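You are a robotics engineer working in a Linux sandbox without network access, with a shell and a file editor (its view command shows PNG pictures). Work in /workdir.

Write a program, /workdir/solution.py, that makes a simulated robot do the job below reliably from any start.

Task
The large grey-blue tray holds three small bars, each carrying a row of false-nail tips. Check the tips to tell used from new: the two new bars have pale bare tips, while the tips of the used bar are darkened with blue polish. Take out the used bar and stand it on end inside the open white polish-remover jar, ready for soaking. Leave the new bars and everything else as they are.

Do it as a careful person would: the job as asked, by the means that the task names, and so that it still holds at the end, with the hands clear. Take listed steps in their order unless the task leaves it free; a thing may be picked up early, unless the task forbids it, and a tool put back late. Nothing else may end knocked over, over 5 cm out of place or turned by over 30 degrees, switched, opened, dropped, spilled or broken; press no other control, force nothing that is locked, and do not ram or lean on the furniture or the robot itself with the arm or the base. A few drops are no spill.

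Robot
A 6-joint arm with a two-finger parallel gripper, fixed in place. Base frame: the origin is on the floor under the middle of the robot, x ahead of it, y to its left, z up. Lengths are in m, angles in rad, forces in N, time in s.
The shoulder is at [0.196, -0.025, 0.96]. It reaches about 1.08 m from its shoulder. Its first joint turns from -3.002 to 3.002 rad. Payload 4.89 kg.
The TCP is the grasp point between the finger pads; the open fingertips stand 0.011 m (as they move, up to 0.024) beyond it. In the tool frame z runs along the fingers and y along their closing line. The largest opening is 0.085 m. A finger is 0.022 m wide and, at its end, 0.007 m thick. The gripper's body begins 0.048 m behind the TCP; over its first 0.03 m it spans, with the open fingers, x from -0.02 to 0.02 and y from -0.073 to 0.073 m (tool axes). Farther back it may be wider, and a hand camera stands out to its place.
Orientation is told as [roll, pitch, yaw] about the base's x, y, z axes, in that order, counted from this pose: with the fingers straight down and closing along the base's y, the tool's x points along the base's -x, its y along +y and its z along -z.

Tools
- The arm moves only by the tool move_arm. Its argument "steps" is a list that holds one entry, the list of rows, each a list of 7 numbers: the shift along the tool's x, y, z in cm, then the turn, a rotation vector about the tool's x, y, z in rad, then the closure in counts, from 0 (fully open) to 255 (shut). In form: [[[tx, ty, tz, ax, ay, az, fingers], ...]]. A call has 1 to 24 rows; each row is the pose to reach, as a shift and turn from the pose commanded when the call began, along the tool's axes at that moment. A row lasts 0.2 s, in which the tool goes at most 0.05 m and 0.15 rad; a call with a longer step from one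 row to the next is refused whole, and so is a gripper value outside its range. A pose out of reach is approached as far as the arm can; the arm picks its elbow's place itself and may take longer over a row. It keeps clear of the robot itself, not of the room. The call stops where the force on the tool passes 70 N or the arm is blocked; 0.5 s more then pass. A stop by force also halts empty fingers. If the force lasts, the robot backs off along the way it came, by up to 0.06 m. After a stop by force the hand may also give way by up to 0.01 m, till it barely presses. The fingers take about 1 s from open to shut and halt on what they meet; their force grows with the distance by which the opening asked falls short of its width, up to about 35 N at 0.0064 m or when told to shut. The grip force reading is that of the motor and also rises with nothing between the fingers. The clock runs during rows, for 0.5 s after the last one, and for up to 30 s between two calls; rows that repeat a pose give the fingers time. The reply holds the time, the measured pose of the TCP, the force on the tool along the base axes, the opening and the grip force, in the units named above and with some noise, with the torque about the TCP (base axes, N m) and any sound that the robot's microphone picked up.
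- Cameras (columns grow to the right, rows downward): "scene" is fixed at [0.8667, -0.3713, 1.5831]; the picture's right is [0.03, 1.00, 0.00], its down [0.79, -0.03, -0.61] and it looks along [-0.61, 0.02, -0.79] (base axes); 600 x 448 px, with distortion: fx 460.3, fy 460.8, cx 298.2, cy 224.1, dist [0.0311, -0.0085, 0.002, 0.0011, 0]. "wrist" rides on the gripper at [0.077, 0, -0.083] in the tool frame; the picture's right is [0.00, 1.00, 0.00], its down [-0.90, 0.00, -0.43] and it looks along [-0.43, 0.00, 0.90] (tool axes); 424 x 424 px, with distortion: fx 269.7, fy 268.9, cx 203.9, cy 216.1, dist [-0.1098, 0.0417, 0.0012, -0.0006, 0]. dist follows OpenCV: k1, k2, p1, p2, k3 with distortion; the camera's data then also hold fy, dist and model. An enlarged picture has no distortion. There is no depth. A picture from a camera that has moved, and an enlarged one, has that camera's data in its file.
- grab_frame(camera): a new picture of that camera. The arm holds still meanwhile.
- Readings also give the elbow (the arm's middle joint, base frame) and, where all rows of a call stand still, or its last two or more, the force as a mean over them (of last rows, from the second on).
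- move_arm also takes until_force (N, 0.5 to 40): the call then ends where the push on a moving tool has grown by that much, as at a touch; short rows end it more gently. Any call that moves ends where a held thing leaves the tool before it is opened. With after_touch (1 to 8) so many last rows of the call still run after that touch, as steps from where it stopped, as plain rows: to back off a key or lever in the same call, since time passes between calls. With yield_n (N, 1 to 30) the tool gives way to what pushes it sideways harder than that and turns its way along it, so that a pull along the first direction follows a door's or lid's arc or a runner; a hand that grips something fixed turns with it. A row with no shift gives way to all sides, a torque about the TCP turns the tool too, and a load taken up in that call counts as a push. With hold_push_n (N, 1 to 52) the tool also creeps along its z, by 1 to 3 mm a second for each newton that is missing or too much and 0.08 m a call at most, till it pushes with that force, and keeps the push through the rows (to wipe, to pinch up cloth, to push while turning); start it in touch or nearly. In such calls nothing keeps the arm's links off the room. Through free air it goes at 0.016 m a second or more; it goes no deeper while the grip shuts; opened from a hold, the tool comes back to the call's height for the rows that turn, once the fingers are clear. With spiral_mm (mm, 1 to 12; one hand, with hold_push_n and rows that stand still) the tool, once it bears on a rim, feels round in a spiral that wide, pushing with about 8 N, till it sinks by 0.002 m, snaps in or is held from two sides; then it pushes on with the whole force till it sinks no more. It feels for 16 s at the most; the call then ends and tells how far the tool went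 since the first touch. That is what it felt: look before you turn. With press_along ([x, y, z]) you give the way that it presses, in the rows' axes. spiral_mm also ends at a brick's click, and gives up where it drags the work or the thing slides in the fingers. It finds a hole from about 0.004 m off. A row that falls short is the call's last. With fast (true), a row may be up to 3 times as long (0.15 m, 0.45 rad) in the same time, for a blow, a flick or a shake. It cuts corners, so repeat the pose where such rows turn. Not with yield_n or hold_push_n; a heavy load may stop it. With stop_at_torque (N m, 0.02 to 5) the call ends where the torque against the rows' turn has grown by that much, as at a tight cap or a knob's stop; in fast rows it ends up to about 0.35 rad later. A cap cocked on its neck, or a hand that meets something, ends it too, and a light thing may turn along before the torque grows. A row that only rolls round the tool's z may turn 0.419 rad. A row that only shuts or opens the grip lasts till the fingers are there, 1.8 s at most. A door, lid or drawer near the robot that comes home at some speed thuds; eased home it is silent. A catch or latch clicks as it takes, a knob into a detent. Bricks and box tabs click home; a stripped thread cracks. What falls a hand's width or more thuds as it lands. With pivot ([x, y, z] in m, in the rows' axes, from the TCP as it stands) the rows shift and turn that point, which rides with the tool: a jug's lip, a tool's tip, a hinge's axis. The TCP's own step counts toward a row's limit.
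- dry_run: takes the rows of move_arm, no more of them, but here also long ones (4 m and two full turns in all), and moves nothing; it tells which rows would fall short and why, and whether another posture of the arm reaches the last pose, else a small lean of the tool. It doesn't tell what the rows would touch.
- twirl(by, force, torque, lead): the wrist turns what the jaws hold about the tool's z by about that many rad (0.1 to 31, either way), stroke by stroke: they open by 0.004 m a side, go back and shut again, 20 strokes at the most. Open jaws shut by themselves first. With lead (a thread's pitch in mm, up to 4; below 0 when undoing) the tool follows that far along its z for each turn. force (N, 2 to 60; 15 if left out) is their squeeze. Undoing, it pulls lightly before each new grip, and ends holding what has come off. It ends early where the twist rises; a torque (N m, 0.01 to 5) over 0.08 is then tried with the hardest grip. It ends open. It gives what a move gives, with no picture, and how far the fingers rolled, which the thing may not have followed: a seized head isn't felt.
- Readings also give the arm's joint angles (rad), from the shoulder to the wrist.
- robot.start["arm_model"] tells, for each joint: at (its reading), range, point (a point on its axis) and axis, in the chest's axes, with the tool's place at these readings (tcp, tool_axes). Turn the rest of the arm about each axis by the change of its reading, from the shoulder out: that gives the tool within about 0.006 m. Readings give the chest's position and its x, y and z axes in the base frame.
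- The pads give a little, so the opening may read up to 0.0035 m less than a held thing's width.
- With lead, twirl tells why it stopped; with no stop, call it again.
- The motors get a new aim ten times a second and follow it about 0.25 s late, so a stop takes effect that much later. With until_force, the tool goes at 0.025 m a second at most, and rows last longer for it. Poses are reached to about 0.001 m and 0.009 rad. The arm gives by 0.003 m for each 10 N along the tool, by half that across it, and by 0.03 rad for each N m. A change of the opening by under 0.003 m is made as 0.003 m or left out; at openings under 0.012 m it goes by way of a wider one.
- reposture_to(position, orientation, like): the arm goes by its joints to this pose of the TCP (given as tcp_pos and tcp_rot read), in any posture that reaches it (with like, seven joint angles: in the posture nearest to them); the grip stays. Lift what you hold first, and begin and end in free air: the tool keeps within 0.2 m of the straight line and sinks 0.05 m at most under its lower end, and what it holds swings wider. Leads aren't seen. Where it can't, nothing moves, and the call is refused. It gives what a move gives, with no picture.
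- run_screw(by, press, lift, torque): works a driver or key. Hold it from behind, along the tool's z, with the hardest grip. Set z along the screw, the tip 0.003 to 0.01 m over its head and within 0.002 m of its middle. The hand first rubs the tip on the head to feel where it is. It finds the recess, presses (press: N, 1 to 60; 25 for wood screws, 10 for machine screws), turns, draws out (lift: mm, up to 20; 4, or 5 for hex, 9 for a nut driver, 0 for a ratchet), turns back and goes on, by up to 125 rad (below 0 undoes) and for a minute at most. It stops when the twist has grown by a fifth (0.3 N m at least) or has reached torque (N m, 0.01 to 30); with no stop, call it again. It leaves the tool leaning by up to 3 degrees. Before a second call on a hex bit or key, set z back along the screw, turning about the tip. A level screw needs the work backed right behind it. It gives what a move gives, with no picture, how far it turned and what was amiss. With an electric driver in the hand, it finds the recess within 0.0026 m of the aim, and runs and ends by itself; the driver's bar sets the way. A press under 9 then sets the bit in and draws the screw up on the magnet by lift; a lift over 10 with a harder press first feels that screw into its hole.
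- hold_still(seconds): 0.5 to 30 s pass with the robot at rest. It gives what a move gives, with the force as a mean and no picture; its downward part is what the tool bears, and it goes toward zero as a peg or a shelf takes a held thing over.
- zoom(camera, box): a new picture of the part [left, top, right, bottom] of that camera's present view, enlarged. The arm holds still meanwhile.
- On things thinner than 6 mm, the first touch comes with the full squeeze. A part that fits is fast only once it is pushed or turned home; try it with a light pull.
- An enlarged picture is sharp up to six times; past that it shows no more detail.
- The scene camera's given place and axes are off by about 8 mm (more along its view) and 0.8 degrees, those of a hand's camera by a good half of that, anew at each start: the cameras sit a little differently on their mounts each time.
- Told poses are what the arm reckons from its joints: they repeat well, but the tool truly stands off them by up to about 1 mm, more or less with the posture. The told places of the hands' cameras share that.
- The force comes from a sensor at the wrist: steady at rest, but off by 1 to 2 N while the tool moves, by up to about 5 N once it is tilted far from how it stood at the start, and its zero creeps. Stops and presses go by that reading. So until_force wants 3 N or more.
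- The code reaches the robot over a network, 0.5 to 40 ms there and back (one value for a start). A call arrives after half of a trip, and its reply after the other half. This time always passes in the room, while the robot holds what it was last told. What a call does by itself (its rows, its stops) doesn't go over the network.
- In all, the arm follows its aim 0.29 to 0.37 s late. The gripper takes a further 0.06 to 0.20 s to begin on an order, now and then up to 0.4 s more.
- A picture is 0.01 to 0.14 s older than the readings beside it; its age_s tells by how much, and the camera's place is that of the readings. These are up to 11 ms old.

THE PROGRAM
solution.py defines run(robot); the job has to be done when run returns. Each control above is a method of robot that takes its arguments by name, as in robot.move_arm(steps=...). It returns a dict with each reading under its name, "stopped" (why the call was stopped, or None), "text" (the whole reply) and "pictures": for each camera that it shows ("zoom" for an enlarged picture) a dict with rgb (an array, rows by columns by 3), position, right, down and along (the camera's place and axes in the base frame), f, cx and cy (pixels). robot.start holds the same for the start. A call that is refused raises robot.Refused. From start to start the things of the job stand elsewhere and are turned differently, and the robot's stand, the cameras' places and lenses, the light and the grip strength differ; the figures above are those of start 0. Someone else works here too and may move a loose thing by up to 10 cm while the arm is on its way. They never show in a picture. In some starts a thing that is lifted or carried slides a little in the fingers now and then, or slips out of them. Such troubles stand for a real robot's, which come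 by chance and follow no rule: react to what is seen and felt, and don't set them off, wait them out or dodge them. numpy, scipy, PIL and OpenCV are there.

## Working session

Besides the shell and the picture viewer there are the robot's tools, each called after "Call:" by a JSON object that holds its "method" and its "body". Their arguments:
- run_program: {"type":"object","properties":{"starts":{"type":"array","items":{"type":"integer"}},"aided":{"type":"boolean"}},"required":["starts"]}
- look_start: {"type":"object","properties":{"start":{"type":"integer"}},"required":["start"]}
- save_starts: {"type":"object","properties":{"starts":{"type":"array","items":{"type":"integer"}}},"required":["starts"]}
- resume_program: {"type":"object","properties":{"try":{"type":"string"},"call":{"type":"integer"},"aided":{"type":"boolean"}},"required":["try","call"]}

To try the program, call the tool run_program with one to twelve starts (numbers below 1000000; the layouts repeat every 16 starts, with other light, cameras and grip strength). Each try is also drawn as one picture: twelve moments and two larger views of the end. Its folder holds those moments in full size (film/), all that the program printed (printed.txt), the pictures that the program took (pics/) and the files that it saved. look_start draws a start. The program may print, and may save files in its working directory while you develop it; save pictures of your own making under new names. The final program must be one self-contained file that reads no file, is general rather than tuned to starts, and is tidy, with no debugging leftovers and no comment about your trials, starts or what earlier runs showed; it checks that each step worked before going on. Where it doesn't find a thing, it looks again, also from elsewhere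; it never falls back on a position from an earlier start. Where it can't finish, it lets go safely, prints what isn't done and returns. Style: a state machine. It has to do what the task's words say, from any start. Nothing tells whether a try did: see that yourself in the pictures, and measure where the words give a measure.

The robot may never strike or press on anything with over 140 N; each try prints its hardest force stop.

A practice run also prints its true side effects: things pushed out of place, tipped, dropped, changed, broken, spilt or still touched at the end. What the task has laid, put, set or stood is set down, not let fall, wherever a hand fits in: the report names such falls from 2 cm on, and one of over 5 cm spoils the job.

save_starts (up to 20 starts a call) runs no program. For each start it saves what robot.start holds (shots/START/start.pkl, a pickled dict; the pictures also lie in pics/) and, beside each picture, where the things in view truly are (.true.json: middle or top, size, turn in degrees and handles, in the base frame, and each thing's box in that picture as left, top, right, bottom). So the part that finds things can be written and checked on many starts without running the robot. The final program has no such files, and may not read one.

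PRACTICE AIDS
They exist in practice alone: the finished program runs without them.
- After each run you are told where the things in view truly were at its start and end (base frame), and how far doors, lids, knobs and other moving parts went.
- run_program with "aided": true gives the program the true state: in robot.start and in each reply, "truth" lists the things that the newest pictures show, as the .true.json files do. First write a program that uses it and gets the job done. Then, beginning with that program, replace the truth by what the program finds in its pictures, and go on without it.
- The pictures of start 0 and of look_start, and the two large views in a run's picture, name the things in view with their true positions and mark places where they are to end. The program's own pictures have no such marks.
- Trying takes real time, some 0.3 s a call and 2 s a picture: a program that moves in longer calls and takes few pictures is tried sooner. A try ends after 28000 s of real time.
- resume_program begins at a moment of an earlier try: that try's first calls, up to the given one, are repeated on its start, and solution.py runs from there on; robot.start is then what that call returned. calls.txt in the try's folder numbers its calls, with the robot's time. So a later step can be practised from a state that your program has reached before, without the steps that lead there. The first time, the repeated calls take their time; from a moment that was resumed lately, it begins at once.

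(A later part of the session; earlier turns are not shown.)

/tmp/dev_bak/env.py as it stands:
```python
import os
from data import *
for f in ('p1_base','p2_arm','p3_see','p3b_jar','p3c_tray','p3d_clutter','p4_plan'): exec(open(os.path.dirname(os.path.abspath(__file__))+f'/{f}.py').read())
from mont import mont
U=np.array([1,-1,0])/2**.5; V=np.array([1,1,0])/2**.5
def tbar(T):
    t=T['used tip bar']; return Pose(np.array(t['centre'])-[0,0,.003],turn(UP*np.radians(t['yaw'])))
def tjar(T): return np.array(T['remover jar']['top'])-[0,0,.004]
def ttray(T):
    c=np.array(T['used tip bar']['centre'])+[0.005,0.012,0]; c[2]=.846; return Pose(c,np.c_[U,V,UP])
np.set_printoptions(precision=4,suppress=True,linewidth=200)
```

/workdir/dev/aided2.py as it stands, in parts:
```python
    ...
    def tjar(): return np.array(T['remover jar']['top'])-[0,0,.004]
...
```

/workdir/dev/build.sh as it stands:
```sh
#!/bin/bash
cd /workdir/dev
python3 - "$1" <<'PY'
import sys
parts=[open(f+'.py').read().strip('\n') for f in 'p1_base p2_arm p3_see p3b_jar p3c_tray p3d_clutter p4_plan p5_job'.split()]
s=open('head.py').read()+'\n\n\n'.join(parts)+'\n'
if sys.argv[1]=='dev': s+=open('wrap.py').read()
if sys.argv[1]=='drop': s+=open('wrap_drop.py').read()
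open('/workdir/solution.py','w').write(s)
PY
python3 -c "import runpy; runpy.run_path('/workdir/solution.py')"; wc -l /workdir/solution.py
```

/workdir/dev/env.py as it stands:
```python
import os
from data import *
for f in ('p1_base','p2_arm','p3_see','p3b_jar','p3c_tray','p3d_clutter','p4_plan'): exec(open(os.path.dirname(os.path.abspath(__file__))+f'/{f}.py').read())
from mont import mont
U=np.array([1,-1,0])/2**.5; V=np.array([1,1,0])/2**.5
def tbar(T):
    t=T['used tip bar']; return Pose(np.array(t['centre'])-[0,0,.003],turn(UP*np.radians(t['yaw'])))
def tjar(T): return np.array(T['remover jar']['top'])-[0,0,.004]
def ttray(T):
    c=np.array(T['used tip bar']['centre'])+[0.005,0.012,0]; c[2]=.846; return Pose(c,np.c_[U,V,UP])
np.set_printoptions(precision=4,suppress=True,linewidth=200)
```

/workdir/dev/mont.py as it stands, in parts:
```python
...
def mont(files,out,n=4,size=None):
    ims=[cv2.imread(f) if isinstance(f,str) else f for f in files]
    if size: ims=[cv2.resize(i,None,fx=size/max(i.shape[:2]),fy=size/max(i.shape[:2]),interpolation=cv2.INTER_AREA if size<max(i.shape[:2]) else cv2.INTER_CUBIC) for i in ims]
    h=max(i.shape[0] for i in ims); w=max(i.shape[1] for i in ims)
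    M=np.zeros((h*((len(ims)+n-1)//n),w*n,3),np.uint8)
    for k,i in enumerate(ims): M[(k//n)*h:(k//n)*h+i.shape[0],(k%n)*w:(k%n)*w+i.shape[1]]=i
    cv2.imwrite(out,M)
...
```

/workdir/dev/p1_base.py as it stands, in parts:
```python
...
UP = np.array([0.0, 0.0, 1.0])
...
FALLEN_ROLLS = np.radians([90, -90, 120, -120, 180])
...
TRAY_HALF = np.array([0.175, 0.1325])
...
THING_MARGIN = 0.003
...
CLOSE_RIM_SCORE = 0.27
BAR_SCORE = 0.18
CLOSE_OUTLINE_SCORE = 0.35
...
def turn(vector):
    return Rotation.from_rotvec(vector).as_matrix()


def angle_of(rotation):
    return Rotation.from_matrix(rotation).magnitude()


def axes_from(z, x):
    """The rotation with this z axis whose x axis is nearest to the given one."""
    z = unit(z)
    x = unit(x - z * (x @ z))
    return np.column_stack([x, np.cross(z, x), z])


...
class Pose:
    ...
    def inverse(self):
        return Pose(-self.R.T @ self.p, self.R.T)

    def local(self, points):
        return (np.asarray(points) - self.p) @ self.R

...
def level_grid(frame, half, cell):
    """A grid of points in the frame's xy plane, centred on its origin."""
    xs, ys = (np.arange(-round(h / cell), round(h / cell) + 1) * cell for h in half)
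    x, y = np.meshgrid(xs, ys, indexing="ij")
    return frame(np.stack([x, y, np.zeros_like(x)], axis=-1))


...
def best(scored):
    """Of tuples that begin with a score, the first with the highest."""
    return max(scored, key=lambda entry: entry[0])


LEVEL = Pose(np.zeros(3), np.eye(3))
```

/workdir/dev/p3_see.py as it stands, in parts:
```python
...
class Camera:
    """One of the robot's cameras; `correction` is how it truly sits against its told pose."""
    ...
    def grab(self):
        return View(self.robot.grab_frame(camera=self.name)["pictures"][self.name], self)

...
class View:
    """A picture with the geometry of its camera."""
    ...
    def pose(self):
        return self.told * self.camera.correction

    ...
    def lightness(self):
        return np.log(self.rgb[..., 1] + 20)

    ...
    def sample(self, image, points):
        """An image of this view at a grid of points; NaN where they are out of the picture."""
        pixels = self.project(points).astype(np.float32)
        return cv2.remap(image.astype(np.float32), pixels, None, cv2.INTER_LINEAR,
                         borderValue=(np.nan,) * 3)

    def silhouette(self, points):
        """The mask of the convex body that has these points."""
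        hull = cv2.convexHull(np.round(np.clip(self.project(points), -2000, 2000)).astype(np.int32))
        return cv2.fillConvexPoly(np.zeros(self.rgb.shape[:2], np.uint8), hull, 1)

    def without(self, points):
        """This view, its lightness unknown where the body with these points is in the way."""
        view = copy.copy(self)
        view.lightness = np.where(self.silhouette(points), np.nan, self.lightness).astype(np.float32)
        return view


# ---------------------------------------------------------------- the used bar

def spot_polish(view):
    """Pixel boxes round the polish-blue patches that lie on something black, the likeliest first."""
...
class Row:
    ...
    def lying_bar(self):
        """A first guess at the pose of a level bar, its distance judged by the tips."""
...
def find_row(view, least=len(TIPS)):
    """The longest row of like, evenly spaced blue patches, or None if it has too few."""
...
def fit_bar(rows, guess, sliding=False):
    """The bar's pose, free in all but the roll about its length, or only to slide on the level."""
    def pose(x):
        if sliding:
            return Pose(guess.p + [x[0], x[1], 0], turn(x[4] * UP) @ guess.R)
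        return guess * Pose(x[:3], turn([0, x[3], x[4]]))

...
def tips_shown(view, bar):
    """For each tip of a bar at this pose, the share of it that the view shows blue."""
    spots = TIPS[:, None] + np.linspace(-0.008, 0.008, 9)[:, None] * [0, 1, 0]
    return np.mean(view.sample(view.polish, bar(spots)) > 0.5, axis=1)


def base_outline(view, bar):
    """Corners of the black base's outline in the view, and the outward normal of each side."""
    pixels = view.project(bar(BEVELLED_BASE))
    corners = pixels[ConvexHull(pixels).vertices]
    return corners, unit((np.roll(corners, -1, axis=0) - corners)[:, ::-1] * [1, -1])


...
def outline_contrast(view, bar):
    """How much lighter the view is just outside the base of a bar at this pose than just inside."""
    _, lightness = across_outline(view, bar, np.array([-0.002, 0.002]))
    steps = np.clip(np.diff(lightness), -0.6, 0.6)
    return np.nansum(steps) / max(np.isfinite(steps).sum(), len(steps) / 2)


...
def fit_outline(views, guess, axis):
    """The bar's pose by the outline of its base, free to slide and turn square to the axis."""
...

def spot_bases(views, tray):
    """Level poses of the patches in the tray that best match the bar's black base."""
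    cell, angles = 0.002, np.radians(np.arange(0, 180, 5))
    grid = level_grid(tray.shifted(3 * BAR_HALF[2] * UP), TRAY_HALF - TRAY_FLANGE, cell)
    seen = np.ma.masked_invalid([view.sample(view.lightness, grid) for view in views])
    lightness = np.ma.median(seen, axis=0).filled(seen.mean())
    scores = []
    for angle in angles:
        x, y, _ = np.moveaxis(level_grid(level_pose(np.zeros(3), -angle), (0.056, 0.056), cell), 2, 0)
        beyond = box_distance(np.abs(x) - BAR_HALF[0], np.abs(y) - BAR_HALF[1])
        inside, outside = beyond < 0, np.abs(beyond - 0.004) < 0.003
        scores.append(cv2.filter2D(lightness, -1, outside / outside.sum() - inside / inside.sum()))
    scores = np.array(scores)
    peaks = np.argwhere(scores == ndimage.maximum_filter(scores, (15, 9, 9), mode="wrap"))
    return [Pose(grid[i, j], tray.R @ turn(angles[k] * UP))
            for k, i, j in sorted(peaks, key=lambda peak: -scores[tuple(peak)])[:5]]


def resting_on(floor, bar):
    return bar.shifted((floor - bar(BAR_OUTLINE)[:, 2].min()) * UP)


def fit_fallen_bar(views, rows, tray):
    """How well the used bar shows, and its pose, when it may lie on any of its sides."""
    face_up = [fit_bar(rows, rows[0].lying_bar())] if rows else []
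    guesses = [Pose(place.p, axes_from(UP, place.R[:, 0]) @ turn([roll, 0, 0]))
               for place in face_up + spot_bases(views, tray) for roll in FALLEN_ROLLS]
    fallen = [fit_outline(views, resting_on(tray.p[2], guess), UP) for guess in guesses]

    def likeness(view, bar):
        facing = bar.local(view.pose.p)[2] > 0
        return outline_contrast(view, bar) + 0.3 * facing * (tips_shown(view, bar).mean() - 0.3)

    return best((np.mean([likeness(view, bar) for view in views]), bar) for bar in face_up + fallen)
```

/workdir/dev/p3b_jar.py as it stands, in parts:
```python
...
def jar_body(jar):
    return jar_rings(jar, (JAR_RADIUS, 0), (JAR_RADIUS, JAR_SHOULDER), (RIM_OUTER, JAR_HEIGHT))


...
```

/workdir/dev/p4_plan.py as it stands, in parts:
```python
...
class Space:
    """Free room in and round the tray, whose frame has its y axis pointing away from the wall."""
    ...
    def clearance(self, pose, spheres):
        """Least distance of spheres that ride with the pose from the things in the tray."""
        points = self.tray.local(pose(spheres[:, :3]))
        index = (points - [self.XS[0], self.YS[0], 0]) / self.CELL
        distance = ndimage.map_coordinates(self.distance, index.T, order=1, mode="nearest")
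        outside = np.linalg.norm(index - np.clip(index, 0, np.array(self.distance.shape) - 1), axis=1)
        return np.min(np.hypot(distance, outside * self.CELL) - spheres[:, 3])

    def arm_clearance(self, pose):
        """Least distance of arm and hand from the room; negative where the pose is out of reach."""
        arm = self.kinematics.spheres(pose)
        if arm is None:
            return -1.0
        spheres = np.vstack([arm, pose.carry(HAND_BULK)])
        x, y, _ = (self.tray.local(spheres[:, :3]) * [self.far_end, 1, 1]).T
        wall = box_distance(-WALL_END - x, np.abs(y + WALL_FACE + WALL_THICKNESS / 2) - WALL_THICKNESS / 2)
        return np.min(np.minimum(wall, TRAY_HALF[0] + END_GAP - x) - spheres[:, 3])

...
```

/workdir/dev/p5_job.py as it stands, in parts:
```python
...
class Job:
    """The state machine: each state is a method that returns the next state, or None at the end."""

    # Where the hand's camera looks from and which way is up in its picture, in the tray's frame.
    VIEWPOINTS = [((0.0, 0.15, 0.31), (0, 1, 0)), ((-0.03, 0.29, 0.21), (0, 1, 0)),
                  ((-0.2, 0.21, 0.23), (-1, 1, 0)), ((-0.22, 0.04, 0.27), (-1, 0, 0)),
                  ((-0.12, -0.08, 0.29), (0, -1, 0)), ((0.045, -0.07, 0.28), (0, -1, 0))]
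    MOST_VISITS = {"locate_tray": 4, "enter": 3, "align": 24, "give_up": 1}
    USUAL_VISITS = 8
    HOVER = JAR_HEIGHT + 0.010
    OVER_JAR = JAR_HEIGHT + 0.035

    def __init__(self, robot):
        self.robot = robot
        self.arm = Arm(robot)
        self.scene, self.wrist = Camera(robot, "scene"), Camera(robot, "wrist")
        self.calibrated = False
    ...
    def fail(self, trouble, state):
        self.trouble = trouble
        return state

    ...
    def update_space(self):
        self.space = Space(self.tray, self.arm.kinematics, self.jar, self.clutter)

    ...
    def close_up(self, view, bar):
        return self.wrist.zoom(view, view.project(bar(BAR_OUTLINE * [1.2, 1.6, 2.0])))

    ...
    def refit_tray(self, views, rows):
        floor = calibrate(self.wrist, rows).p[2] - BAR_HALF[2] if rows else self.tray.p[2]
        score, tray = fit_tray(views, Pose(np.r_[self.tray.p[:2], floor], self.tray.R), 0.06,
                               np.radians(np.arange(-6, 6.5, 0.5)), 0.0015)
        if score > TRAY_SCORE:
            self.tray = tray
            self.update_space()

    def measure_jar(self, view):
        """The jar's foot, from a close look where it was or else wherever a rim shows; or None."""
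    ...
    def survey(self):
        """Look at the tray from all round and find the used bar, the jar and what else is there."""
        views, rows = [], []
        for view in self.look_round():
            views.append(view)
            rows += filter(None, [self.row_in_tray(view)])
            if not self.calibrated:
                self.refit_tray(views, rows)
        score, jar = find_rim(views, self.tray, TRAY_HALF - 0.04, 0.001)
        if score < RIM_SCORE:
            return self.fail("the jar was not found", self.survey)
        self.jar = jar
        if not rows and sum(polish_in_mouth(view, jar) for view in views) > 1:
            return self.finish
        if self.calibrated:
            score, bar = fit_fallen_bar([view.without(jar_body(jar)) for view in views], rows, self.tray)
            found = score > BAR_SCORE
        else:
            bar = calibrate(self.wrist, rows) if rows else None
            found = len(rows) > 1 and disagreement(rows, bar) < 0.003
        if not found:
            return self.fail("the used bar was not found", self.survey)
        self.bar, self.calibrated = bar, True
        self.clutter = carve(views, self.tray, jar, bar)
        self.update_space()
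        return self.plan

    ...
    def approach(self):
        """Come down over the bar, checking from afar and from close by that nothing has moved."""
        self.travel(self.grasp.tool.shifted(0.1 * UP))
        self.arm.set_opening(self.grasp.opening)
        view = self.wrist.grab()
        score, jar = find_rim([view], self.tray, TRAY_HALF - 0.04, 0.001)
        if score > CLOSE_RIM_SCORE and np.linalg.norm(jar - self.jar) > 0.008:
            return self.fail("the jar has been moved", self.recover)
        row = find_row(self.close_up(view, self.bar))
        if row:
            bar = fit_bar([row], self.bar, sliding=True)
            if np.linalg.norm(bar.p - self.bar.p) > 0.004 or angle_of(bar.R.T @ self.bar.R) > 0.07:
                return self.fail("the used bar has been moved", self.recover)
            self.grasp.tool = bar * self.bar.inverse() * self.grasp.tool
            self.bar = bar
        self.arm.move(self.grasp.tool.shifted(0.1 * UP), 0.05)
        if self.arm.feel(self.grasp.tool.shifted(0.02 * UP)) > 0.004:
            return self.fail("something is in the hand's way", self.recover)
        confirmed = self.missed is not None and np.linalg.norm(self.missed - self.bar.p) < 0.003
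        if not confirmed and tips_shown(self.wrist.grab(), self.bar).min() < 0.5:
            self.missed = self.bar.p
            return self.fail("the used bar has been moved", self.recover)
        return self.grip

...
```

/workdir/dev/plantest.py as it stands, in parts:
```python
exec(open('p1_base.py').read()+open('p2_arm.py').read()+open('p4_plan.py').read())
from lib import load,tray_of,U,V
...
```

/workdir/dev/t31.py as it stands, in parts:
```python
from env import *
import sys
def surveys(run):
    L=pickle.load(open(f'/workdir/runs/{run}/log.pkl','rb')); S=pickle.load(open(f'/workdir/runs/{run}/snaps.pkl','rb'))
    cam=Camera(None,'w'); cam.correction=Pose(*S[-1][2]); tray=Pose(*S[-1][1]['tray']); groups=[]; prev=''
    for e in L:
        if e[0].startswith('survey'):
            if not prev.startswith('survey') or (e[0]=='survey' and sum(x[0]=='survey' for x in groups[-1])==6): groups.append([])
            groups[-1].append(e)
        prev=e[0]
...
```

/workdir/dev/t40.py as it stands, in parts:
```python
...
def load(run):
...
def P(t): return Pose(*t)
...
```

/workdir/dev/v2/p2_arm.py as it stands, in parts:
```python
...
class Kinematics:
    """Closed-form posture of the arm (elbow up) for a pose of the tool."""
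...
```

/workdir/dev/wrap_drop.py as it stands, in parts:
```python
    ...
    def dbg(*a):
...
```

```bash
cd /workdir/dev
python3 - <<'PY'
def sub(f,a,b):
    s=open(f).read(); assert s.count(a)==1,(f,a,s.count(a)); open(f,'w').write(s.replace(a,b))
s=open('p3_see.py').read()
a=s.index('def fit_fallen_bar')
s=s[:a]+'''def fit_fallen_bar(views, rows, space):
    """How well the used bar shows, and its pose, when it may lie on any of its sides.

    Where its tips do not show, it is only looked for where nothing else has been seen.
    """
    tray = space.tray
    face_up = [fit_bar(rows, rows[0].lying_bar())] if rows else []
    fallen = []
    for place, roll in itertools.product(face_up + spot_bases(views, tray), FALLEN_ROLLS):
        guess = resting_on(tray.p[2], Pose(place.p, axes_from(UP, place.R[:, 0]) @ turn([roll, 0, 0])))
        if space.is_free(guess.p):
            fallen.append(fit_outline(views, guess, UP))

    def likeness(view, bar):
        facing = bar.local(view.pose.p)[2] > 0
        return outline_contrast(view, bar) + 0.3 * facing * (tips_shown(view, bar).mean() - 0.3)

    bars = face_up + [bar for bar in fallen if space.is_free(bar.p)]
    return best([(0.0, None)] + [(np.mean([likeness(view, bar) for view in views]), bar) for bar in bars])


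def refit_lying_bar(view, bar):
    """The pose of a bar that may have slid a little on the level, from a close-up."""
    if bar.R[2, 2] < FACE_UP:
        return fit_outline([view], bar, UP)
    row = find_row(view)
    return fit_bar([row], bar, sliding=True) if row else bar


def bar_shown(view, bar):
    if bar.R[2, 2] < FACE_UP:
        return outline_contrast(view, bar) > BAR_SCORE
    return tips_shown(view, bar).min() > 0.5
'''
open('p3_see.py','w').write(s)
sub('p1_base.py','FALLEN_ROLLS','FACE_UP = 0.7  # the least upward part of its z axis\nFALLEN_ROLLS')
sub('p4_plan.py','''    def arm_clearance''','''    def is_free(self, point):
        return self.clearance(LEVEL, np.array([[*point, THING_MARGIN]])) > 0

    def arm_clearance''')
f='p5_job.py'
sub(f,'''            score, bar = fit_fallen_bar([view.without(jar_body(jar)) for view in views], rows, self.tray)
''','''            self.update_space()
            score, bar = fit_fallen_bar([view.without(jar_body(jar)) for view in views], rows, self.space)
''')
sub(f,'''        row = find_row(self.close_up(view, self.bar))
        if row:
            bar = fit_bar([row], self.bar, sliding=True)
            if np.linalg.norm(bar.p - self.bar.p) > 0.004 or angle_of(bar.R.T @ self.bar.R) > 0.07:
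                return self.fail("the used bar has been moved", self.recover)
            self.grasp.tool = bar * self.bar.inverse() * self.grasp.tool
            self.bar = bar
''','''        bar = refit_lying_bar(self.close_up(view, self.bar).without(jar_body(self.jar)), self.bar)
        if np.linalg.norm(bar.p - self.bar.p) > 0.004 or angle_of(bar.R.T @ self.bar.R) > 0.07:
            return self.fail("the used bar has been moved", self.recover)
        self.grasp.tool = bar * self.bar.inverse() * self.grasp.tool
        self.bar = bar
''')
sub(f,'tips_shown(self.wrist.grab(), self.bar).min() < 0.5:','not bar_shown(self.wrist.grab(), self.bar):')
PY
cat > t47.py <<'EOF'
from t31 import *
from t40 import load,P
for run in sys.argv[1:]:
    L,S=load(run); K=Kinematics(L[0][1]); d=[s[1] for s in S if s[0]=='plan'][0]; seen=set()
    for tray,views,zs,T in list(surveys(run))[1:]:
        rows=list(filter(None,map(find_row,zs))); t=T['used tip bar']; key=(tuple(t['centre']),t['yaw'])
        if key in seen or len(views)<3: continue
        seen.add(key); sp=Space(tray,K,tjar(T),d['clutter'])
        s,b=fit_fallen_bar([v.without(jar_body(tjar(T))) for v in views],rows,sp)
        print(f'{run[4:]} true {t["tilt"]} z {t["centre"][2]} rows {len(rows)} {s:.2f}',b and 'tilt %.0f err %s'%(np.degrees(np.arccos(np.clip(b.R[2,2],-1,1))),np.round(1e3*(b([0,0,.003])-t['centre']),1)))
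    # close-ups at the approach
    cam=Camera(None,'w'); cam.correction=Pose(*S[-1][2]); plans=[s[1] for s in S if s[0]=='plan']; k=-1
    for i,e in enumerate(L):
        if e[0]=='approachZ':
            k+=1; b=P(plans[k]['bar']); t=e[3]['used tip bar']
            if t['tilt']:
                z=View(pic(e[1]),cam).without(jar_body(plans[k]['jar'])); r=refit_lying_bar(z,b); n=L[i+1]
                print('    close',t['tilt'],np.round(1e3*(b([0,0,.003])-t['centre']),1),'->',np.round(1e3*(r([0,0,.003])-t['centre']),1),'%.1f deg'%np.degrees(angle_of(r.R.T@b.R)),'c %.2f'%outline_contrast(z,r),'near %.2f'%outline_contrast(View(pic(n[1]),cam),r) if n[0]=='approach' else '')
EOF
time python3 t47.py $(cd ../runs; ls -d 021_* 020_start234 020_start239 020_start240 020_start242)
```

```text
start234 true 0 z 0.855 rows 6 0.52 tilt 0 err [ 0.2  0.1 -0.7]
start234 true 121 z 0.859 rows 2 0.48 tilt 120 err [-0.1  0.  -1.1]
start234 true 90 z 0.859 rows 3 0.43 tilt 90 err [-1.5  0.9 -0.8]
start234 true 90 z 0.859 rows 3 0.42 tilt 90 err [-1.7  1.5 -0.8]
    close 121 [-0.4  1.   0.6] -> [ 0.1 -0.1  0.6] 7.2 deg c 0.19 near 0.17
    close 121 [ 1.2 -0.1 -1.6] -> [-2.6  0.8 -1.6] 0.7 deg c 0.31 near 0.05
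    close 90 [ 0.2  0.  -0.8] -> [-1.2 -1.  -0.8] 0.3 deg c 0.30 near 0.14
    close 90 [-0.   0.3  1.6] -> [-1.3 -0.3  1.6] 0.2 deg c 0.31 near 0.15
    close 90 [-0.6  0.8  2.3] -> [-2.3 -0.5  2.3] 0.0 deg c 0.37 near 0.29
start239 true 180 z 0.855 rows 0 0.32 tilt 180 err [ 1.2  0.9 -1.8]
start240 true 90 z 0.859 rows 1 0.33 tilt 90 err [ 0.5  0.3 -1.4]
start240 true 90 z 0.859 rows 1 0.35 tilt 90 err [ 0.3  0.3 -1.4]
start240 true 90 z 0.859 rows 1 0.39 tilt 90 err [ 0.5  0.4 -1.4]
start240 true 90 z 0.859 rows 1 0.39 tilt 90 err [ 0.4 -0.1 -1.4]
    close 90 [0.5 1.2 1.6] -> [2.9 3.3 1.6] 1.1 deg c 0.22 near 0.13
    close 90 [0.7 1.3 1. ] -> [2.4 1.3 1. ] 3.5 deg c 0.13 near 0.12
    close 90 [ 2.2  1.2 -1.4] -> [ 0.5  0.9 -1.4] 0.0 deg c 0.29 near 0.26
    close 90 [0.4 1.  0.1] -> [0.7 3.1 0.1] 0.7 deg c 0.21 
    close 90 [ 0.6  0.8 -1.9] -> [ 0.4 -1.5 -1.9] 0.0 deg c 0.31 near 0.31
    close 90 [ 0.3  0.6 -2.2] -> [ 0.1 -2.  -2.2] 0.2 deg c 0.31 near 0.32
start242 true 90 z 0.859 rows 1 0.41 tilt 90 err [-0.6  0.9 -0.5]
    close 90 [0.  1.4 5.3] -> [-1.1 -1.9  5.3] 11.0 deg c 0.14 near 0.12
    close 90 [0.  1.3 4.7] -> [-1.  -0.6  4.7] 10.3 deg c 0.16 
start232 true 0 z 0.855 rows 6 0.57 tilt 0 err [ 1.2  1.4 -3. ]
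start234 true 180 z 0.855 rows 0 0.23 tilt 120 err [-1.2 -0.4  3.2]
start234 true 180 z 0.855 rows 0 0.30 tilt 180 err [-0.4  0.5 -0.6]
start234 true 90 z 0.896 rows 0 0.20 tilt 180 err [  69.4 -150.8  -41.6]
    close 180 [-1.4 -0.3  3.2] -> [-2.8 -1.6  3.2] 1.3 deg c 0.37 near 0.28
    close 180 [-0.7  0.7 -0.6] -> [-0.6  0.1 -0.6] 0.1 deg c 0.38 near 0.04
    close 180 [-0.7  0.6 -0.7] -> [-0.5 -0.3 -0.7] 0.0 deg c 0.53 near 0.30
    close 180 [-0.4  0.5 -0.6] -> [-0.6 -0.3 -0.6] 0.2 deg c 0.54 
start239 true 0 z 0.855 rows 6 0.59 tilt 0 err [ 0.8  1.4 -1.4]
start239 true 167 z 0.864 rows 0 0.19 tilt 180 err [  0.7  -2.3 -10.7]
start239 true 90 z 0.896 rows 0 0.20 tilt 180 err [  67.5 -155.   -42.7]
    close 167 [  0.6  -2.3 -10.7] -> [  2.1  -0.1 -10.7] 5.3 deg c 0.49 near 0.39
    close 167 [  0.5  -2.5 -10.7] -> [  2.1  -0.1 -10.7] 5.1 deg c 0.48 near 0.00
    close 180 [ 0.5  0.6 -1.9] -> [-0.2 -0.5 -1.9] 0.0 deg c 0.58 
start240 true 0 z 0.855 rows 4 0.44 tilt 0 err [ 0.8  1.  -1.5]
start241 true 0 z 0.855 rows 6 0.59 tilt 0 err [ 0.5 -0.5 -0.7]
start241 true 180 z 0.855 rows 0 0.30 tilt 180 err [ 0.4  0.1 -0.7]
start241 true 90 z 0.896 rows 0 0.19 tilt 180 err [  94.  -127.3  -41.7]
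    close 180 [ 0.4  0.1 -0.7] -> [-0.3  0.2 -0.7] 0.4 deg c 0.53 near 0.38
    close 180 [ 0.4  0.2 -0.7] -> [-0.4  0.  -0.7] 0.3 deg c 0.52 
start242 true 180 z 0.855 rows 0 0.32 tilt 180 err [-0.5  1.1 -0.6]
start242 true 90 z 0.881 rows 0 0.14 tilt 180 err [ 14.1  14.7 -26.6]
    close 180 [18.1  3.6 -0.6] -> [18.2  3.  -0.6] 1.3 deg c 0.22 near 0.10
    close 180 [17.9  3.8 -0.6] -> [18.   3.2 -0.6] 1.3 deg c 0.22 
real	0m38.627s
user	0m37.435s
sys	0m1.378s
```

```bash
cd /workdir/dev
python3 - <<'PY'
def sub(f,a,b):
    s=open(f).read(); assert s.count(a)==1,(f,a,s.count(a)); open(f,'w').write(s.replace(a,b))
s=open('p3_see.py').read()
s=s[:s.index('\n\ndef refit_lying_bar')]
a=s.index('\n    def without'); b=s.index('\n\n# ---------------------------------------------------------------- the used bar')
s=s[:a]+s[b:]
s=s.replace('def base_outline','''# ---------------------------------------------------------------- the used bar, its tips out of sight

def base_outline''')
s=s.replace('''def spot_bases''','''def dimmed(view, tray, jar):
    """The view with nothing lighter than the tray's floor, and unknown where the jar is in the way."""
    floor = np.nanmedian(view.sample(view.lightness, level_grid(tray, TRAY_HALF - 0.04, 0.004)))
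    result = copy.copy(view)
    result.lightness = np.minimum(view.lightness, floor + np.float32(0.05))
    result.lightness[view.silhouette(jar_body(jar)) > 0] = np.nan
    return result


def spot_bases''')
s=s.replace('def fit_fallen_bar(views, rows, space):','def fit_fallen_bar(views, rows, space, jar):').replace('''    tray = space.tray
    face_up''','''    tray = space.tray
    views = [dimmed(view, tray, jar) for view in views]
    face_up''')
open('p3_see.py','w').write(s)
sub('p1_base.py','FACE_UP = 0.7  # the least upward part of its z axis\n','')
f='p5_job.py'
sub(f,'''fit_fallen_bar([view.without(jar_body(jar)) for view in views], rows, self.space)''','fit_fallen_bar(views, rows, self.space, jar)')
sub(f,'''        bar = refit_lying_bar(self.close_up(view, self.bar).without(jar_body(self.jar)), self.bar)
        if np.linalg.norm(bar.p - self.bar.p) > 0.004 or angle_of(bar.R.T @ self.bar.R) > 0.07:
            return self.fail("the used bar has been moved", self.recover)
        self.grasp.tool = bar * self.bar.inverse() * self.grasp.tool
        self.bar = bar
''','''        row = find_row(self.close_up(view, self.bar))
        if row:
            bar = fit_bar([row], self.bar, sliding=True)
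            if np.linalg.norm(bar.p - self.bar.p) > 0.004 or angle_of(bar.R.T @ self.bar.R) > 0.07:
                return self.fail("the used bar has been moved", self.recover)
            self.grasp.tool = bar * self.bar.inverse() * self.grasp.tool
            self.bar = bar
''')
sub(f,'not bar_shown(self.wrist.grab(), self.bar):','tips_shown(self.wrist.grab(), self.bar).min() < 0.5:')
sub(f,'"align": 24, "give_up": 1}\n    USUAL_VISITS = 8','"align": 24, "give_up": 1}\n    USUAL_VISITS = 12')
s=open('t47.py').read(); s=s[:s.index('    # close-ups')].replace('fit_fallen_bar([v.without(jar_body(tjar(T))) for v in views],rows,sp)','fit_fallen_bar(views,rows,sp,tjar(T))'); open('t47.py','w').write(s)
PY
time python3 t47.py $(cd ../runs; ls -d 021_* 020_start23[249] 020_start24[012] 016_start112)
```

```text
start112 true 121 z 0.859 rows 2 0.32 tilt 120 err [ 0.9  0.6 -0.7]
start112 true 90 z 0.859 rows 2 0.49 tilt 90 err [ 1.   0.6 -0.4]
start112 true 90 z 0.859 rows 2 0.49 tilt 90 err [ 0.9  0.1 -0.4]
start232 true 0 z 0.855 rows 6 0.63 tilt 0 err [ 0.2  1.1 -2.5]
start232 true 180 z 0.855 rows 0 0.39 tilt 180 err [ 0.1  1.3 -2.8]
start234 true 0 z 0.855 rows 6 0.51 tilt 0 err [ 0.2  0.1 -0.7]
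start234 true 121 z 0.859 rows 2 0.47 tilt 120 err [-0.2 -0.1 -1.1]
start234 true 90 z 0.859 rows 3 0.43 tilt 90 err [-1.5  1.  -0.8]
start234 true 90 z 0.859 rows 3 0.42 tilt 90 err [-1.7  1.4 -0.8]
start239 true 180 z 0.855 rows 0 0.32 tilt 180 err [ 1.2  0.9 -1.8]
start240 true 90 z 0.859 rows 1 0.34 tilt 90 err [ 0.5  0.3 -1.4]
start240 true 90 z 0.859 rows 1 0.36 tilt 90 err [ 0.4  0.5 -1.4]
start240 true 90 z 0.859 rows 1 0.39 tilt 90 err [ 0.6  0.3 -1.4]
start240 true 90 z 0.859 rows 1 0.39 tilt 90 err [ 0.3 -0.1 -1.4]
start241 true 180 z 0.855 rows 0 0.30 tilt 180 err [ 0.4 -0.2 -0.5]
start242 true 90 z 0.859 rows 1 0.40 tilt 90 err [-0.6  0.9 -0.5]
start232 true 0 z 0.855 rows 6 0.57 tilt 0 err [ 1.2  1.4 -3. ]
start234 true 180 z 0.855 rows 0 0.23 tilt 120 err [-1.2 -0.4  3.2]
start234 true 180 z 0.855 rows 0 0.30 tilt 180 err [-0.3  0.5 -0.6]
start234 true 90 z 0.896 rows 0 0.00 None
start239 true 0 z 0.855 rows 6 0.59 tilt 0 err [ 0.8  1.4 -1.4]
start239 true 167 z 0.864 rows 0 0.19 tilt 180 err [  0.7  -2.3 -10.7]
start239 true 90 z 0.896 rows 0 0.11 tilt 120 err [192.7 -44.8 -38.9]
start240 true 0 z 0.855 rows 4 0.44 tilt 0 err [ 0.8  1.  -1.5]
start241 true 0 z 0.855 rows 6 0.59 tilt 0 err [ 0.5 -0.5 -0.7]
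start241 true 180 z 0.855 rows 0 0.30 tilt 180 err [ 0.4  0.2 -0.7]
start241 true 90 z 0.896 rows 0 0.00 None
start242 true 180 z 0.855 rows 0 0.31 tilt 180 err [-0.5  0.6 -0.6]
start242 true 90 z 0.881 rows 0 0.13 tilt 180 err [ 11.5  12.3 -26.6]
real	0m33.834s
user	0m32.560s
sys	0m1.084s
```

```bash
cd /workdir/dev; sed -i 's/^BAR_SCORE = 0.18/BAR_SCORE = 0.17/' p1_base.py; ./build.sh drop
cat > res.py <<'EOF'
import sys,glob,pickle,numpy as np
for r in sorted(glob.glob(f'/workdir/runs/{sys.argv[1]}_*')):
    l=open(r+'/dbg.txt').read().strip().split('\n'); k=[i for i,x in enumerate(l) if 'test drop' in x or 'left the tool' in x and 'EXC' in x]
    print(r[-8:],[l[i+1].split('bar')[-1] for i in k])
EOF
```

```text
1447 /workdir/solution.py
```

Call:
{"method": "run_program", "body": {"starts": [242,243,244,247,252,253,261,262], "aided": true}}

```text
start 242: the program ran to its end; ended at 283 s after 178 calls; force stops 0; side effects: none; picture: runs/022_start242/film.png
truly, at the start (base frame, m): used tip bar middle [0.538, -0.382, 0.855], turned 45.0 degrees; remover jar top [0.48, -0.341, 0.85], turned 59.0 degrees; powder case middle [0.509, -0.229, 0.871], turned -45.0 degrees; lipstick cap middle [0.416, -0.317, 0.898], turned -45.0 degrees; nail remover jar middle [0.48, -0.341, 0.886], turned 59.0 degrees; lipstick middle [0.416, -0.317, 0.879], turned -45.0 degrees; plastic tray middle [0.542, -0.37, 0.862], turned -45.0 degrees; bare tip bar middle [0.651, -0.396, 0.855], turned -45.0 degrees; face mask box middle [0.838, -0.3, 0.824], turned -51.0 degrees
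truly, at the end (base frame, m): used tip bar middle [0.476, -0.343, 0.896], turned -120.0 degrees; lipstick cap middle [0.416, -0.317, 0.898], turned -45.0 degrees; nail remover jar middle [0.479, -0.341, 0.886], turned 59.0 degrees; powder case middle [0.509, -0.229, 0.871], turned -45.0 degrees; lipstick middle [0.416, -0.317, 0.879], turned -45.0 degrees; plastic tray middle [0.542, -0.37, 0.862], turned -45.0 degrees; bare tip bar middle [0.573, -0.474, 0.855], turned -45.0 degrees; bare tip bar middle [0.657, -0.395, 0.855], turned -50.0 degrees; lid middle [0.594, -0.636, 0.852], turned -45.0 degrees
truly, parts that move: keepsake box lid turns from 0 (shut) to 125 (open) degrees: -0 at the start, -0 to -0 on the way, -0 at the end
Done: the used bar stands on end in the jar.
locate_tray enter survey approach(the used bar has been moved) recover survey approach move_aside approach stand_up!(test drop at 0.33) recover survey approach(the used bar has been moved) recover survey approach move_aside approach stand_up align align insert

start 243: the program ran to its end; ended at 196 s after 132 calls; force stops 0; side effects: none; picture: runs/022_start243/film.png
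truly, at the start (base frame, m): used tip bar middle [0.502, -0.417, 0.855], turned 45.0 degrees; remover jar top [0.429, -0.404, 0.85], turned -146.0 degrees; powder case middle [0.474, -0.264, 0.871], turned -45.0 degrees
truly, at the end (base frame, m): used tip bar middle [0.433, -0.403, 0.896], turned 27.0 degrees; remover jar top [0.429, -0.404, 0.85], turned -146.0 degrees; lipstick cap middle [0.38, -0.352, 0.898], turned -45.0 degrees; nail remover jar middle [0.429, -0.404, 0.886], turned -146.0 degrees; lipstick middle [0.38, -0.352, 0.879], turned -45.0 degrees; powder case middle [0.474, -0.264, 0.871], turned -45.0 degrees; plastic tray middle [0.507, -0.405, 0.862], turned -45.0 degrees; bare tip bar middle [0.537, -0.509, 0.855], turned -45.0 degrees; bare tip bar middle [0.615, -0.431, 0.855], turned -45.0 degrees; lid middle [0.559, -0.672, 0.852], turned -45.0 degrees; comic book middle [0.393, -0.431, 0.662], turned 135.0 degrees; comic book middle [0.408, -0.445, 0.662], turned 135.0 degrees; comic book middle [0.366, -0.4, 0.662], turned 135.0 degrees; comic book middle [0.375, -0.42, 0.662], turned 135.0 degrees; comic book middle [0.419, -0.464, 0.662], turned 135.0 degrees; comic book middle [0.438, -0.473, 0.662], turned 135.0 degrees
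Done: the used bar stands on end in the jar.
locate_tray enter survey approach(the used bar has been moved) recover survey approach stand_up!(stopped in row 6: the held thing left the tool; the commande) recover survey approach move_aside approach stand_up align align insert

start 244: the program ran to its end; ended at 242 s after 172 calls; force stops 0; side effects: none; picture: runs/022_start244/film.png
truly, at the start (base frame, m): used tip bar middle [0.573, -0.488, 0.855], turned 45.0 degrees; remover jar top [0.494, -0.471, 0.85], turned -171.0 degrees; powder case middle [0.544, -0.335, 0.871], turned -45.0 degrees
truly, at the end (base frame, m): used tip bar middle [0.492, -0.477, 0.896], turned 57.0 degrees; remover jar top [0.493, -0.471, 0.85], turned -171.0 degrees; lipstick cap middle [0.451, -0.423, 0.898], turned -45.0 degrees; nail remover jar middle [0.493, -0.471, 0.886], turned -171.0 degrees; lipstick middle [0.451, -0.423, 0.879], turned -45.0 degrees; plastic tray middle [0.578, -0.476, 0.862], turned -45.0 degrees; powder case middle [0.544, -0.335, 0.871], turned -45.0 degrees; bare tip bar middle [0.608, -0.58, 0.855], turned -45.0 degrees; bare tip bar middle [0.686, -0.502, 0.855], turned -45.0 degrees; lid middle [0.629, -0.742, 0.852], turned -45.0 degrees
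truly, parts that move: keepsake box lid turns from 0 (shut) to 125 (open) degrees: -0 at the start, -0 to -0 on the way, -0 at the end
Done: the used bar stands on end in the jar.
locate_tray enter survey approach(the used bar has been moved) recover survey approach move_aside approach stand_up!(test drop at 0.70) recover survey approach stand_up align align insert(the used bar did not go into the jar) align align insert(the used bar did not go into the jar) align align insert(the used bar did not go into the jar) align align insert(the used bar did not go into the jar) align align insert

start 247: the program ran to its end; ended at 188 s after 120 calls; force stops 0; side effects: none; picture: runs/022_start247/film.png
truly, at the start (base frame, m): used tip bar middle [0.537, -0.523, 0.855], turned 45.0 degrees; remover jar top [0.56, -0.414, 0.85], turned -56.0 degrees; lipstick cap middle [0.416, -0.458, 0.898], turned -45.0 degrees; lipstick middle [0.416, -0.458, 0.879], turned -45.0 degrees; powder case middle [0.509, -0.371, 0.871], turned -45.0 degrees; nail remover jar middle [0.56, -0.414, 0.886], turned -56.0 degrees
truly, at the end (base frame, m): used tip bar middle [0.561, -0.41, 0.896], turned 102.0 degrees; remover jar top [0.56, -0.414, 0.85], turned -56.0 degrees; nail remover jar middle [0.56, -0.414, 0.886], turned -56.0 degrees; powder case middle [0.509, -0.371, 0.871], turned -45.0 degrees; lipstick cap middle [0.416, -0.458, 0.898], turned -45.0 degrees; plastic tray middle [0.542, -0.511, 0.862], turned -45.0 degrees; lipstick middle [0.416, -0.458, 0.879], turned -45.0 degrees; bare tip bar middle [0.651, -0.537, 0.855], turned -45.0 degrees; bare tip bar middle [0.573, -0.615, 0.855], turned -45.0 degrees; face mask box middle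 [0.838, -0.442, 0.824], turned -51.0 degrees
Done: the used bar stands on end in the jar.
locate_tray enter survey approach move_aside approach stand_up!(test drop at 0.57) recover survey approach move_aside approach stand_up align align insert

start 252: the program ran to its end; ended at 295 s after 182 calls; force stops 0; side effects: none; picture: runs/022_start252/film.png
truly, at the start (base frame, m): used tip bar middle [0.502, -0.417, 0.855], turned 45.0 degrees; remover jar top [0.426, -0.409, 0.85], turned 45.0 degrees; lipstick cap middle [0.381, -0.352, 0.898], turned -45.0 degrees; lipstick middle [0.381, -0.352, 0.879], turned -45.0 degrees; nail remover jar middle [0.426, -0.409, 0.886], turned 45.0 degrees; powder case middle [0.474, -0.264, 0.871], turned -45.0 degrees; plastic tray middle [0.507, -0.405, 0.862], turned -45.0 degrees; bare tip bar middle [0.538, -0.509, 0.855], turned -45.0 degrees; bare tip bar middle [0.615, -0.431, 0.855], turned -45.0 degrees; comic book middle [0.409, -0.445, 0.662], turned 135.0 degrees; comic book middle [0.419, -0.464, 0.662], turned 135.0 degrees
truly, at the end (base frame, m): used tip bar middle [0.427, -0.407, 0.896], turned 48.0 degrees; remover jar top [0.426, -0.409, 0.85], turned 45.0 degrees; lipstick cap middle [0.381, -0.352, 0.898], turned -45.0 degrees; nail remover jar middle [0.426, -0.409, 0.886], turned 45.0 degrees; lipstick middle [0.381, -0.352, 0.879], turned -45.0 degrees; plastic tray middle [0.507, -0.405, 0.862], turned -45.0 degrees; powder case middle [0.474, -0.264, 0.871], turned -45.0 degrees; bare tip bar middle [0.538, -0.509, 0.855], turned -45.0 degrees; bare tip bar middle [0.615, -0.431, 0.855], turned -45.0 degrees; lid middle [0.559, -0.672, 0.852], turned -45.0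 degrees; comic book middle [0.409, -0.445, 0.662], turned 135.0 degrees; comic book middle [0.419, -0.464, 0.662], turned 135.0 degrees; comic book middle [0.438, -0.473, 0.662], turned 135.0 degrees; comic book middle [0.45, -0.49, 0.662], turned 135.0 degrees
truly, parts that move: keepsake box lid turns from 0 (shut) to 125 (open) degrees: -0 at the start, -0 to -0 on the way, -0 at the end
Done: the used bar stands on end in the jar.
locate_tray enter survey approach(the used bar has been moved) recover survey approach move_aside approach stand_up!(test drop at 0.82) recover survey approach move_aside approach stand_up!(stopped in row 5: the held thing left the tool; the commande) recover survey approach stand_up align align insert

start 253: the program ran to its end; ended at 142 s after 102 calls; force stops 0; side effects: none; picture: runs/022_start253/film.png
truly, at the start (base frame, m): used tip bar middle [0.573, -0.488, 0.855], turned 45.0 degrees; remover jar top [0.552, -0.413, 0.85], turned 135.0 degrees; powder case middle [0.545, -0.335, 0.871], turned -45.0 degrees; nail remover jar middle [0.552, -0.413, 0.886], turned 135.0 degrees; lipstick cap middle [0.451, -0.423, 0.898], turned -45.0 degrees; lipstick middle [0.451, -0.423, 0.879], turned -45.0 degrees; plastic tray middle [0.578, -0.476, 0.862], turned -45.0 degrees; bare tip bar middle [0.686, -0.502, 0.855], turned -45.0 degrees; bare tip bar middle [0.608, -0.58, 0.855], turned -45.0 degrees; face mask box middle [0.873, -0.406, 0.824], turned -51.0 degrees
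truly, at the end (base frame, m): used tip bar middle [0.554, -0.41, 0.896], turned -23.0 degrees; remover jar top [0.552, -0.413, 0.85], turned 135.0 degrees; nail remover jar middle [0.552, -0.413, 0.886], turned 135.0 degrees; powder case middle [0.545, -0.335, 0.871], turned -45.0 degrees; lipstick cap middle [0.451, -0.423, 0.898], turned -45.0 degrees; lipstick middle [0.451, -0.423, 0.879], turned -45.0 degrees; plastic tray middle [0.578, -0.476, 0.862], turned -45.0 degrees; bare tip bar middle [0.686, -0.502, 0.855], turned -45.0 degrees; bare tip bar middle [0.608, -0.58, 0.855], turned -45.0 degrees; lid middle [0.63, -0.742, 0.852], turned -45.0 degrees
Done: the used bar stands on end in the jar.
locate_tray enter survey approach move_aside approach stand_up!(test drop at 0.54) recover survey approach stand_up align align insert

start 261: the program ran to its end; ended at 131 s after 87 calls; force stops 0; side effects: none; picture: runs/022_start261/film.png
truly, at the start (base frame, m): used tip bar middle [0.573, -0.488, 0.855], turned 45.0 degrees; remover jar top [0.493, -0.387, 0.85], turned -128.0 degrees; lipstick cap middle [0.451, -0.423, 0.898], turned -45.0 degrees; lipstick middle [0.451, -0.423, 0.879], turned -45.0 degrees; nail remover jar middle [0.493, -0.387, 0.886], turned -128.0 degrees; powder case middle [0.544, -0.335, 0.871], turned -45.0 degrees
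truly, at the end (base frame, m): used tip bar middle [0.494, -0.383, 0.896], turned 59.0 degrees; remover jar top [0.493, -0.387, 0.85], turned -128.0 degrees; lipstick cap middle [0.451, -0.423, 0.898], turned -45.0 degrees; nail remover jar middle [0.493, -0.387, 0.886], turned -128.0 degrees; powder case middle [0.544, -0.335, 0.871], turned -45.0 degrees; lipstick middle [0.451, -0.423, 0.879], turned -45.0 degrees; plastic tray middle [0.578, -0.476, 0.862], turned -45.0 degrees; bare tip bar middle [0.686, -0.502, 0.855], turned -45.0 degrees; bare tip bar middle [0.608, -0.58, 0.855], turned -45.0 degrees
Done: the used bar stands on end in the jar.
locate_tray enter survey approach stand_up!(stopped in row 5: the held thing left the tool; the commande) recover survey approach stand_up align align insert

start 262: the program ran to its end; ended at 88 s after 58 calls; force stops 0; side effects: none; picture: runs/022_start262/film.png
truly, at the start (base frame, m): used tip bar middle [0.608, -0.453, 0.855], turned 45.0 degrees; remover jar top [0.559, -0.374, 0.85], turned 135.0 degrees; lipstick cap middle [0.486, -0.387, 0.898], turned -45.0 degrees; lipstick middle [0.486, -0.387, 0.879], turned -45.0 degrees; nail remover jar middle [0.559, -0.374, 0.886], turned 135.0 degrees
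truly, at the end (base frame, m): used tip bar middle [0.563, -0.378, 0.896], turned 116.0 degrees; plastic tray middle [0.613, -0.441, 0.862], turned -45.0 degrees; nail remover jar middle [0.56, -0.374, 0.886], turned 136.0 degrees; bare tip bar middle [0.721, -0.467, 0.855], turned -45.0 degrees; bare tip bar middle [0.643, -0.544, 0.855], turned -45.0 degrees; lipstick cap middle [0.486, -0.387, 0.898], turned -45.0 degrees; lipstick middle [0.486, -0.387, 0.879], turned -45.0 degrees; powder case middle [0.58, -0.3, 0.871], turned -45.0 degrees; lid middle [0.665, -0.707, 0.852], turned -45.0 degrees; plastic mug middle [0.898, -0.462, 0.848], turned 125.0 degrees; face mask box middle [0.909, -0.371, 0.824], turned -51.0 degrees
Done: the used bar stands on end in the jar.
locate_tray enter survey approach stand_up!(test drop at 0.96) recover survey
```

```bash
cd /workdir/dev; python3 res.py 022; sed -n '/test drop/,$p' ../runs/022_start244/dbg.txt | sed 's/tray \[[^]]*\] *[-0-9.]*//; s/stopped in row.*got//' | cut -c1-170
cat > t48.py <<'EOF'
from t31 import *
ims=[]
run=sys.argv[1]
L=pickle.load(open(f'/workdir/runs/{run}/log.pkl','rb')); S=pickle.load(open(f'/workdir/runs/{run}/snaps.pkl','rb'))
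cam=Camera(None,'w'); cam.correction=Pose(*S[-1][2]); A=[s for s in S if s[0]=='align']
for n,k in enumerate([i for i,e in enumerate(L) if e[0]=='align'][:4]):
    e=L[k+1]; z=View(pic(e[1]),cam); tool=Pose(*e[2][:2]); ref=tool*Pose(*A[n][1]['held']); t=e[3]['used tip bar']
    print(bool(find_row(z)),np.round(1e3*(ref([0,0,.003])-t['centre'])@ref.R,1),t['tilt'],np.round(ref.R[:,0],3),t['foot_top_z'])
    im=np.ascontiguousarray((255*(z.rgb/255)**.7).astype(np.uint8)[...,::-1])
    cv2.polylines(im,[np.round(base_outline(z,ref)[0]).astype(np.int32)],True,(0,0,255),1); ims.append(im)
mont(ims,'/tmp/a.png',4,360)
EOF
python3 t48.py 022_start244
```

```text
start242 [' [51.9 12.6 13.7] 152.0 90']
start243 [' [-8.5 46.6  9.9] 42.0 0']
start244 [' [-43.3   4.5  14. ] -29.0 90']
start247 [' [-2.6  7.4  9.2] -74.0 0']
start252 [' [-98.7   4.2   9.8] -95.0 0', ' [-85.3   4.9   9.8] -165.0 0']
start253 [' [-20.  -17.2   9.4] -7.0 0']
start261 [' [  0.3 -11.7   9.1] 45.0 0']
start262 [' [-82.4   8.3  49.4] 116.0 91']
stand_up EXC Halted('test drop at 0.70')
recover -> survey  t 147 open 0.0852 bar [-43.3   4.5  14. ] -29.0 90
survey -> plan  t 167 open 0.0852  bar [-43.3   4.5  14. ] -29.0 90 err [-1.1 -1.1 -1. ] jarerr [-0.4 -0.4 -1. ]
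plan -> approach  t 167 open 0.0852 bar [-43.3   4.5  14. ] -29.0 90 rating 6.67 
approach -> grip  t 183 open 0.0304 bar [-43.3   4.5  14. ] -29.0 90 err [-0.2 -0.4 -1. ]
grip -> stand_up  t 187 open 0.0179 bar [-43.3   4.5  14. ] -28.0 90
stand_up -> align  t 196 open 0.0179 bar [-61.9 -55.7 161. ] -75.0 90
align -> align  t 198 open 0.0179 bar [-61.8 -61.4 135. ] -77.0 90 held [30.8 -2.7 31.8] seat 14.6 jarerr [-1.6 -2.1 -1. ]
align -> insert  t 200 open 0.0179 bar [-61.8 -61.4 135. ] -2.0 90 held [30.2 -2.6 32.1] seat 14.8 jarerr [-2.1 -3.2 -1. ]
   stop:  [2.5, 0.9, -0.4]
insert -> align the used bar did not go into the jar t 204 open 0.0179 bar [-62.5 -62.1 160. ] -6.0 90
align -> align  t 206 open 0.0179 bar [-61.8 -61.4 136. ] 82.0 90 held [30.9 -2.7 32.3] seat 14.2 jarerr [-1.3 -1.8 -1. ]
align -> insert  t 207 open 0.0179 bar [-61.8 -61.4 136. ] 41.0 90 held [30.2 -2.8 32.8] seat 14.5 jarerr [-2.1 -2.6 -1. ]
   stop:  [2.2, 0.8, -0.8]
insert -> align the used bar did not go into the jar t 212 open 0.0179 bar [-61.8 -61.4 161. ] 41.0 90
align -> align  t 213 open 0.0179 bar [-61.8 -61.4 135. ] 8.0 90 held [30.6 -2.9 32.1] seat 14.5 jarerr [-1.6 -2.1 -1. ]
align -> insert  t 215 open 0.0179 bar [-61.8 -61.4 136. ] 11.0 90 held [30.5 -2.8 32.3] seat 14.5 jarerr [-1.8 -2.9 -1. ]
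   stop:  [1.7, 1.3, 0.0]
insert -> align the used bar did not go into the jar t 219 open 0.0179 bar [-61.1 -62.1 161. ] 13.0 90
align -> align  t 221 open 0.0179 bar [-61.1 -60.7 136. ] -152.0 90 held [30.6 -2.6 32.5] seat 14.3 jarerr [-1.6 -2.1 -1. ]
align -> insert  t 222 open 0.0179 bar [-61.8 -61.4 135. ] 8.0 90 held [30.1 -2.5 32.5] seat 14.8 jarerr [-2.1 -3.2 -1. ]
   stop:  [1.9, 1.0, -0.1]
insert -> align the used bar did not go into the jar t 226 open 0.0179 bar [-61.8 -61.4 160. ] 13.0 90
align -> align  t 228 open 0.0179 bar [-61.1 -62.1 135. ] -89.0 90 held [30.6 -2.8 31.9] seat 14.7 jarerr [-1.6 -2.6 -1. ]
align -> insert  t 230 open 0.0179 bar [-61.8 -61.4 136. ] 26.0 90 held [30.5 -2.7 32.3] seat 14.5 jarerr [-1.8 -2.3 -1. ]
insert -> release  t 236 open 0.0179 bar [-61.8 -61.4  60. ] 44.0 90
release -> verify  t 242 open 0.0400 bar [-61.1 -62.1  51. ] 57.0 90
verify -> finish  t 242 open 0.0400 bar [-61.1 -62.1  51. ] 57.0 90
finish -> None  t 242 open 0.0400 bar [-61.1 -62.1  51. ] 57.0 90
real 436 s
True [ 1.  -2.8  0.1] 90 [0.003 0.001 1.   ] [0.96, 1.053]
True [ 0.9 -1.9  0.3] 90 [-0.005 -0.013  1.   ] [0.934, 1.026]
True [ 0.3 -2.2  1.1] 90 [-0.    -0.005  1.   ] [0.959, 1.051]
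True [ 0.3 -2.2  0.7] 90 [-0.014 -0.005  1.   ] [0.935, 1.027]
```

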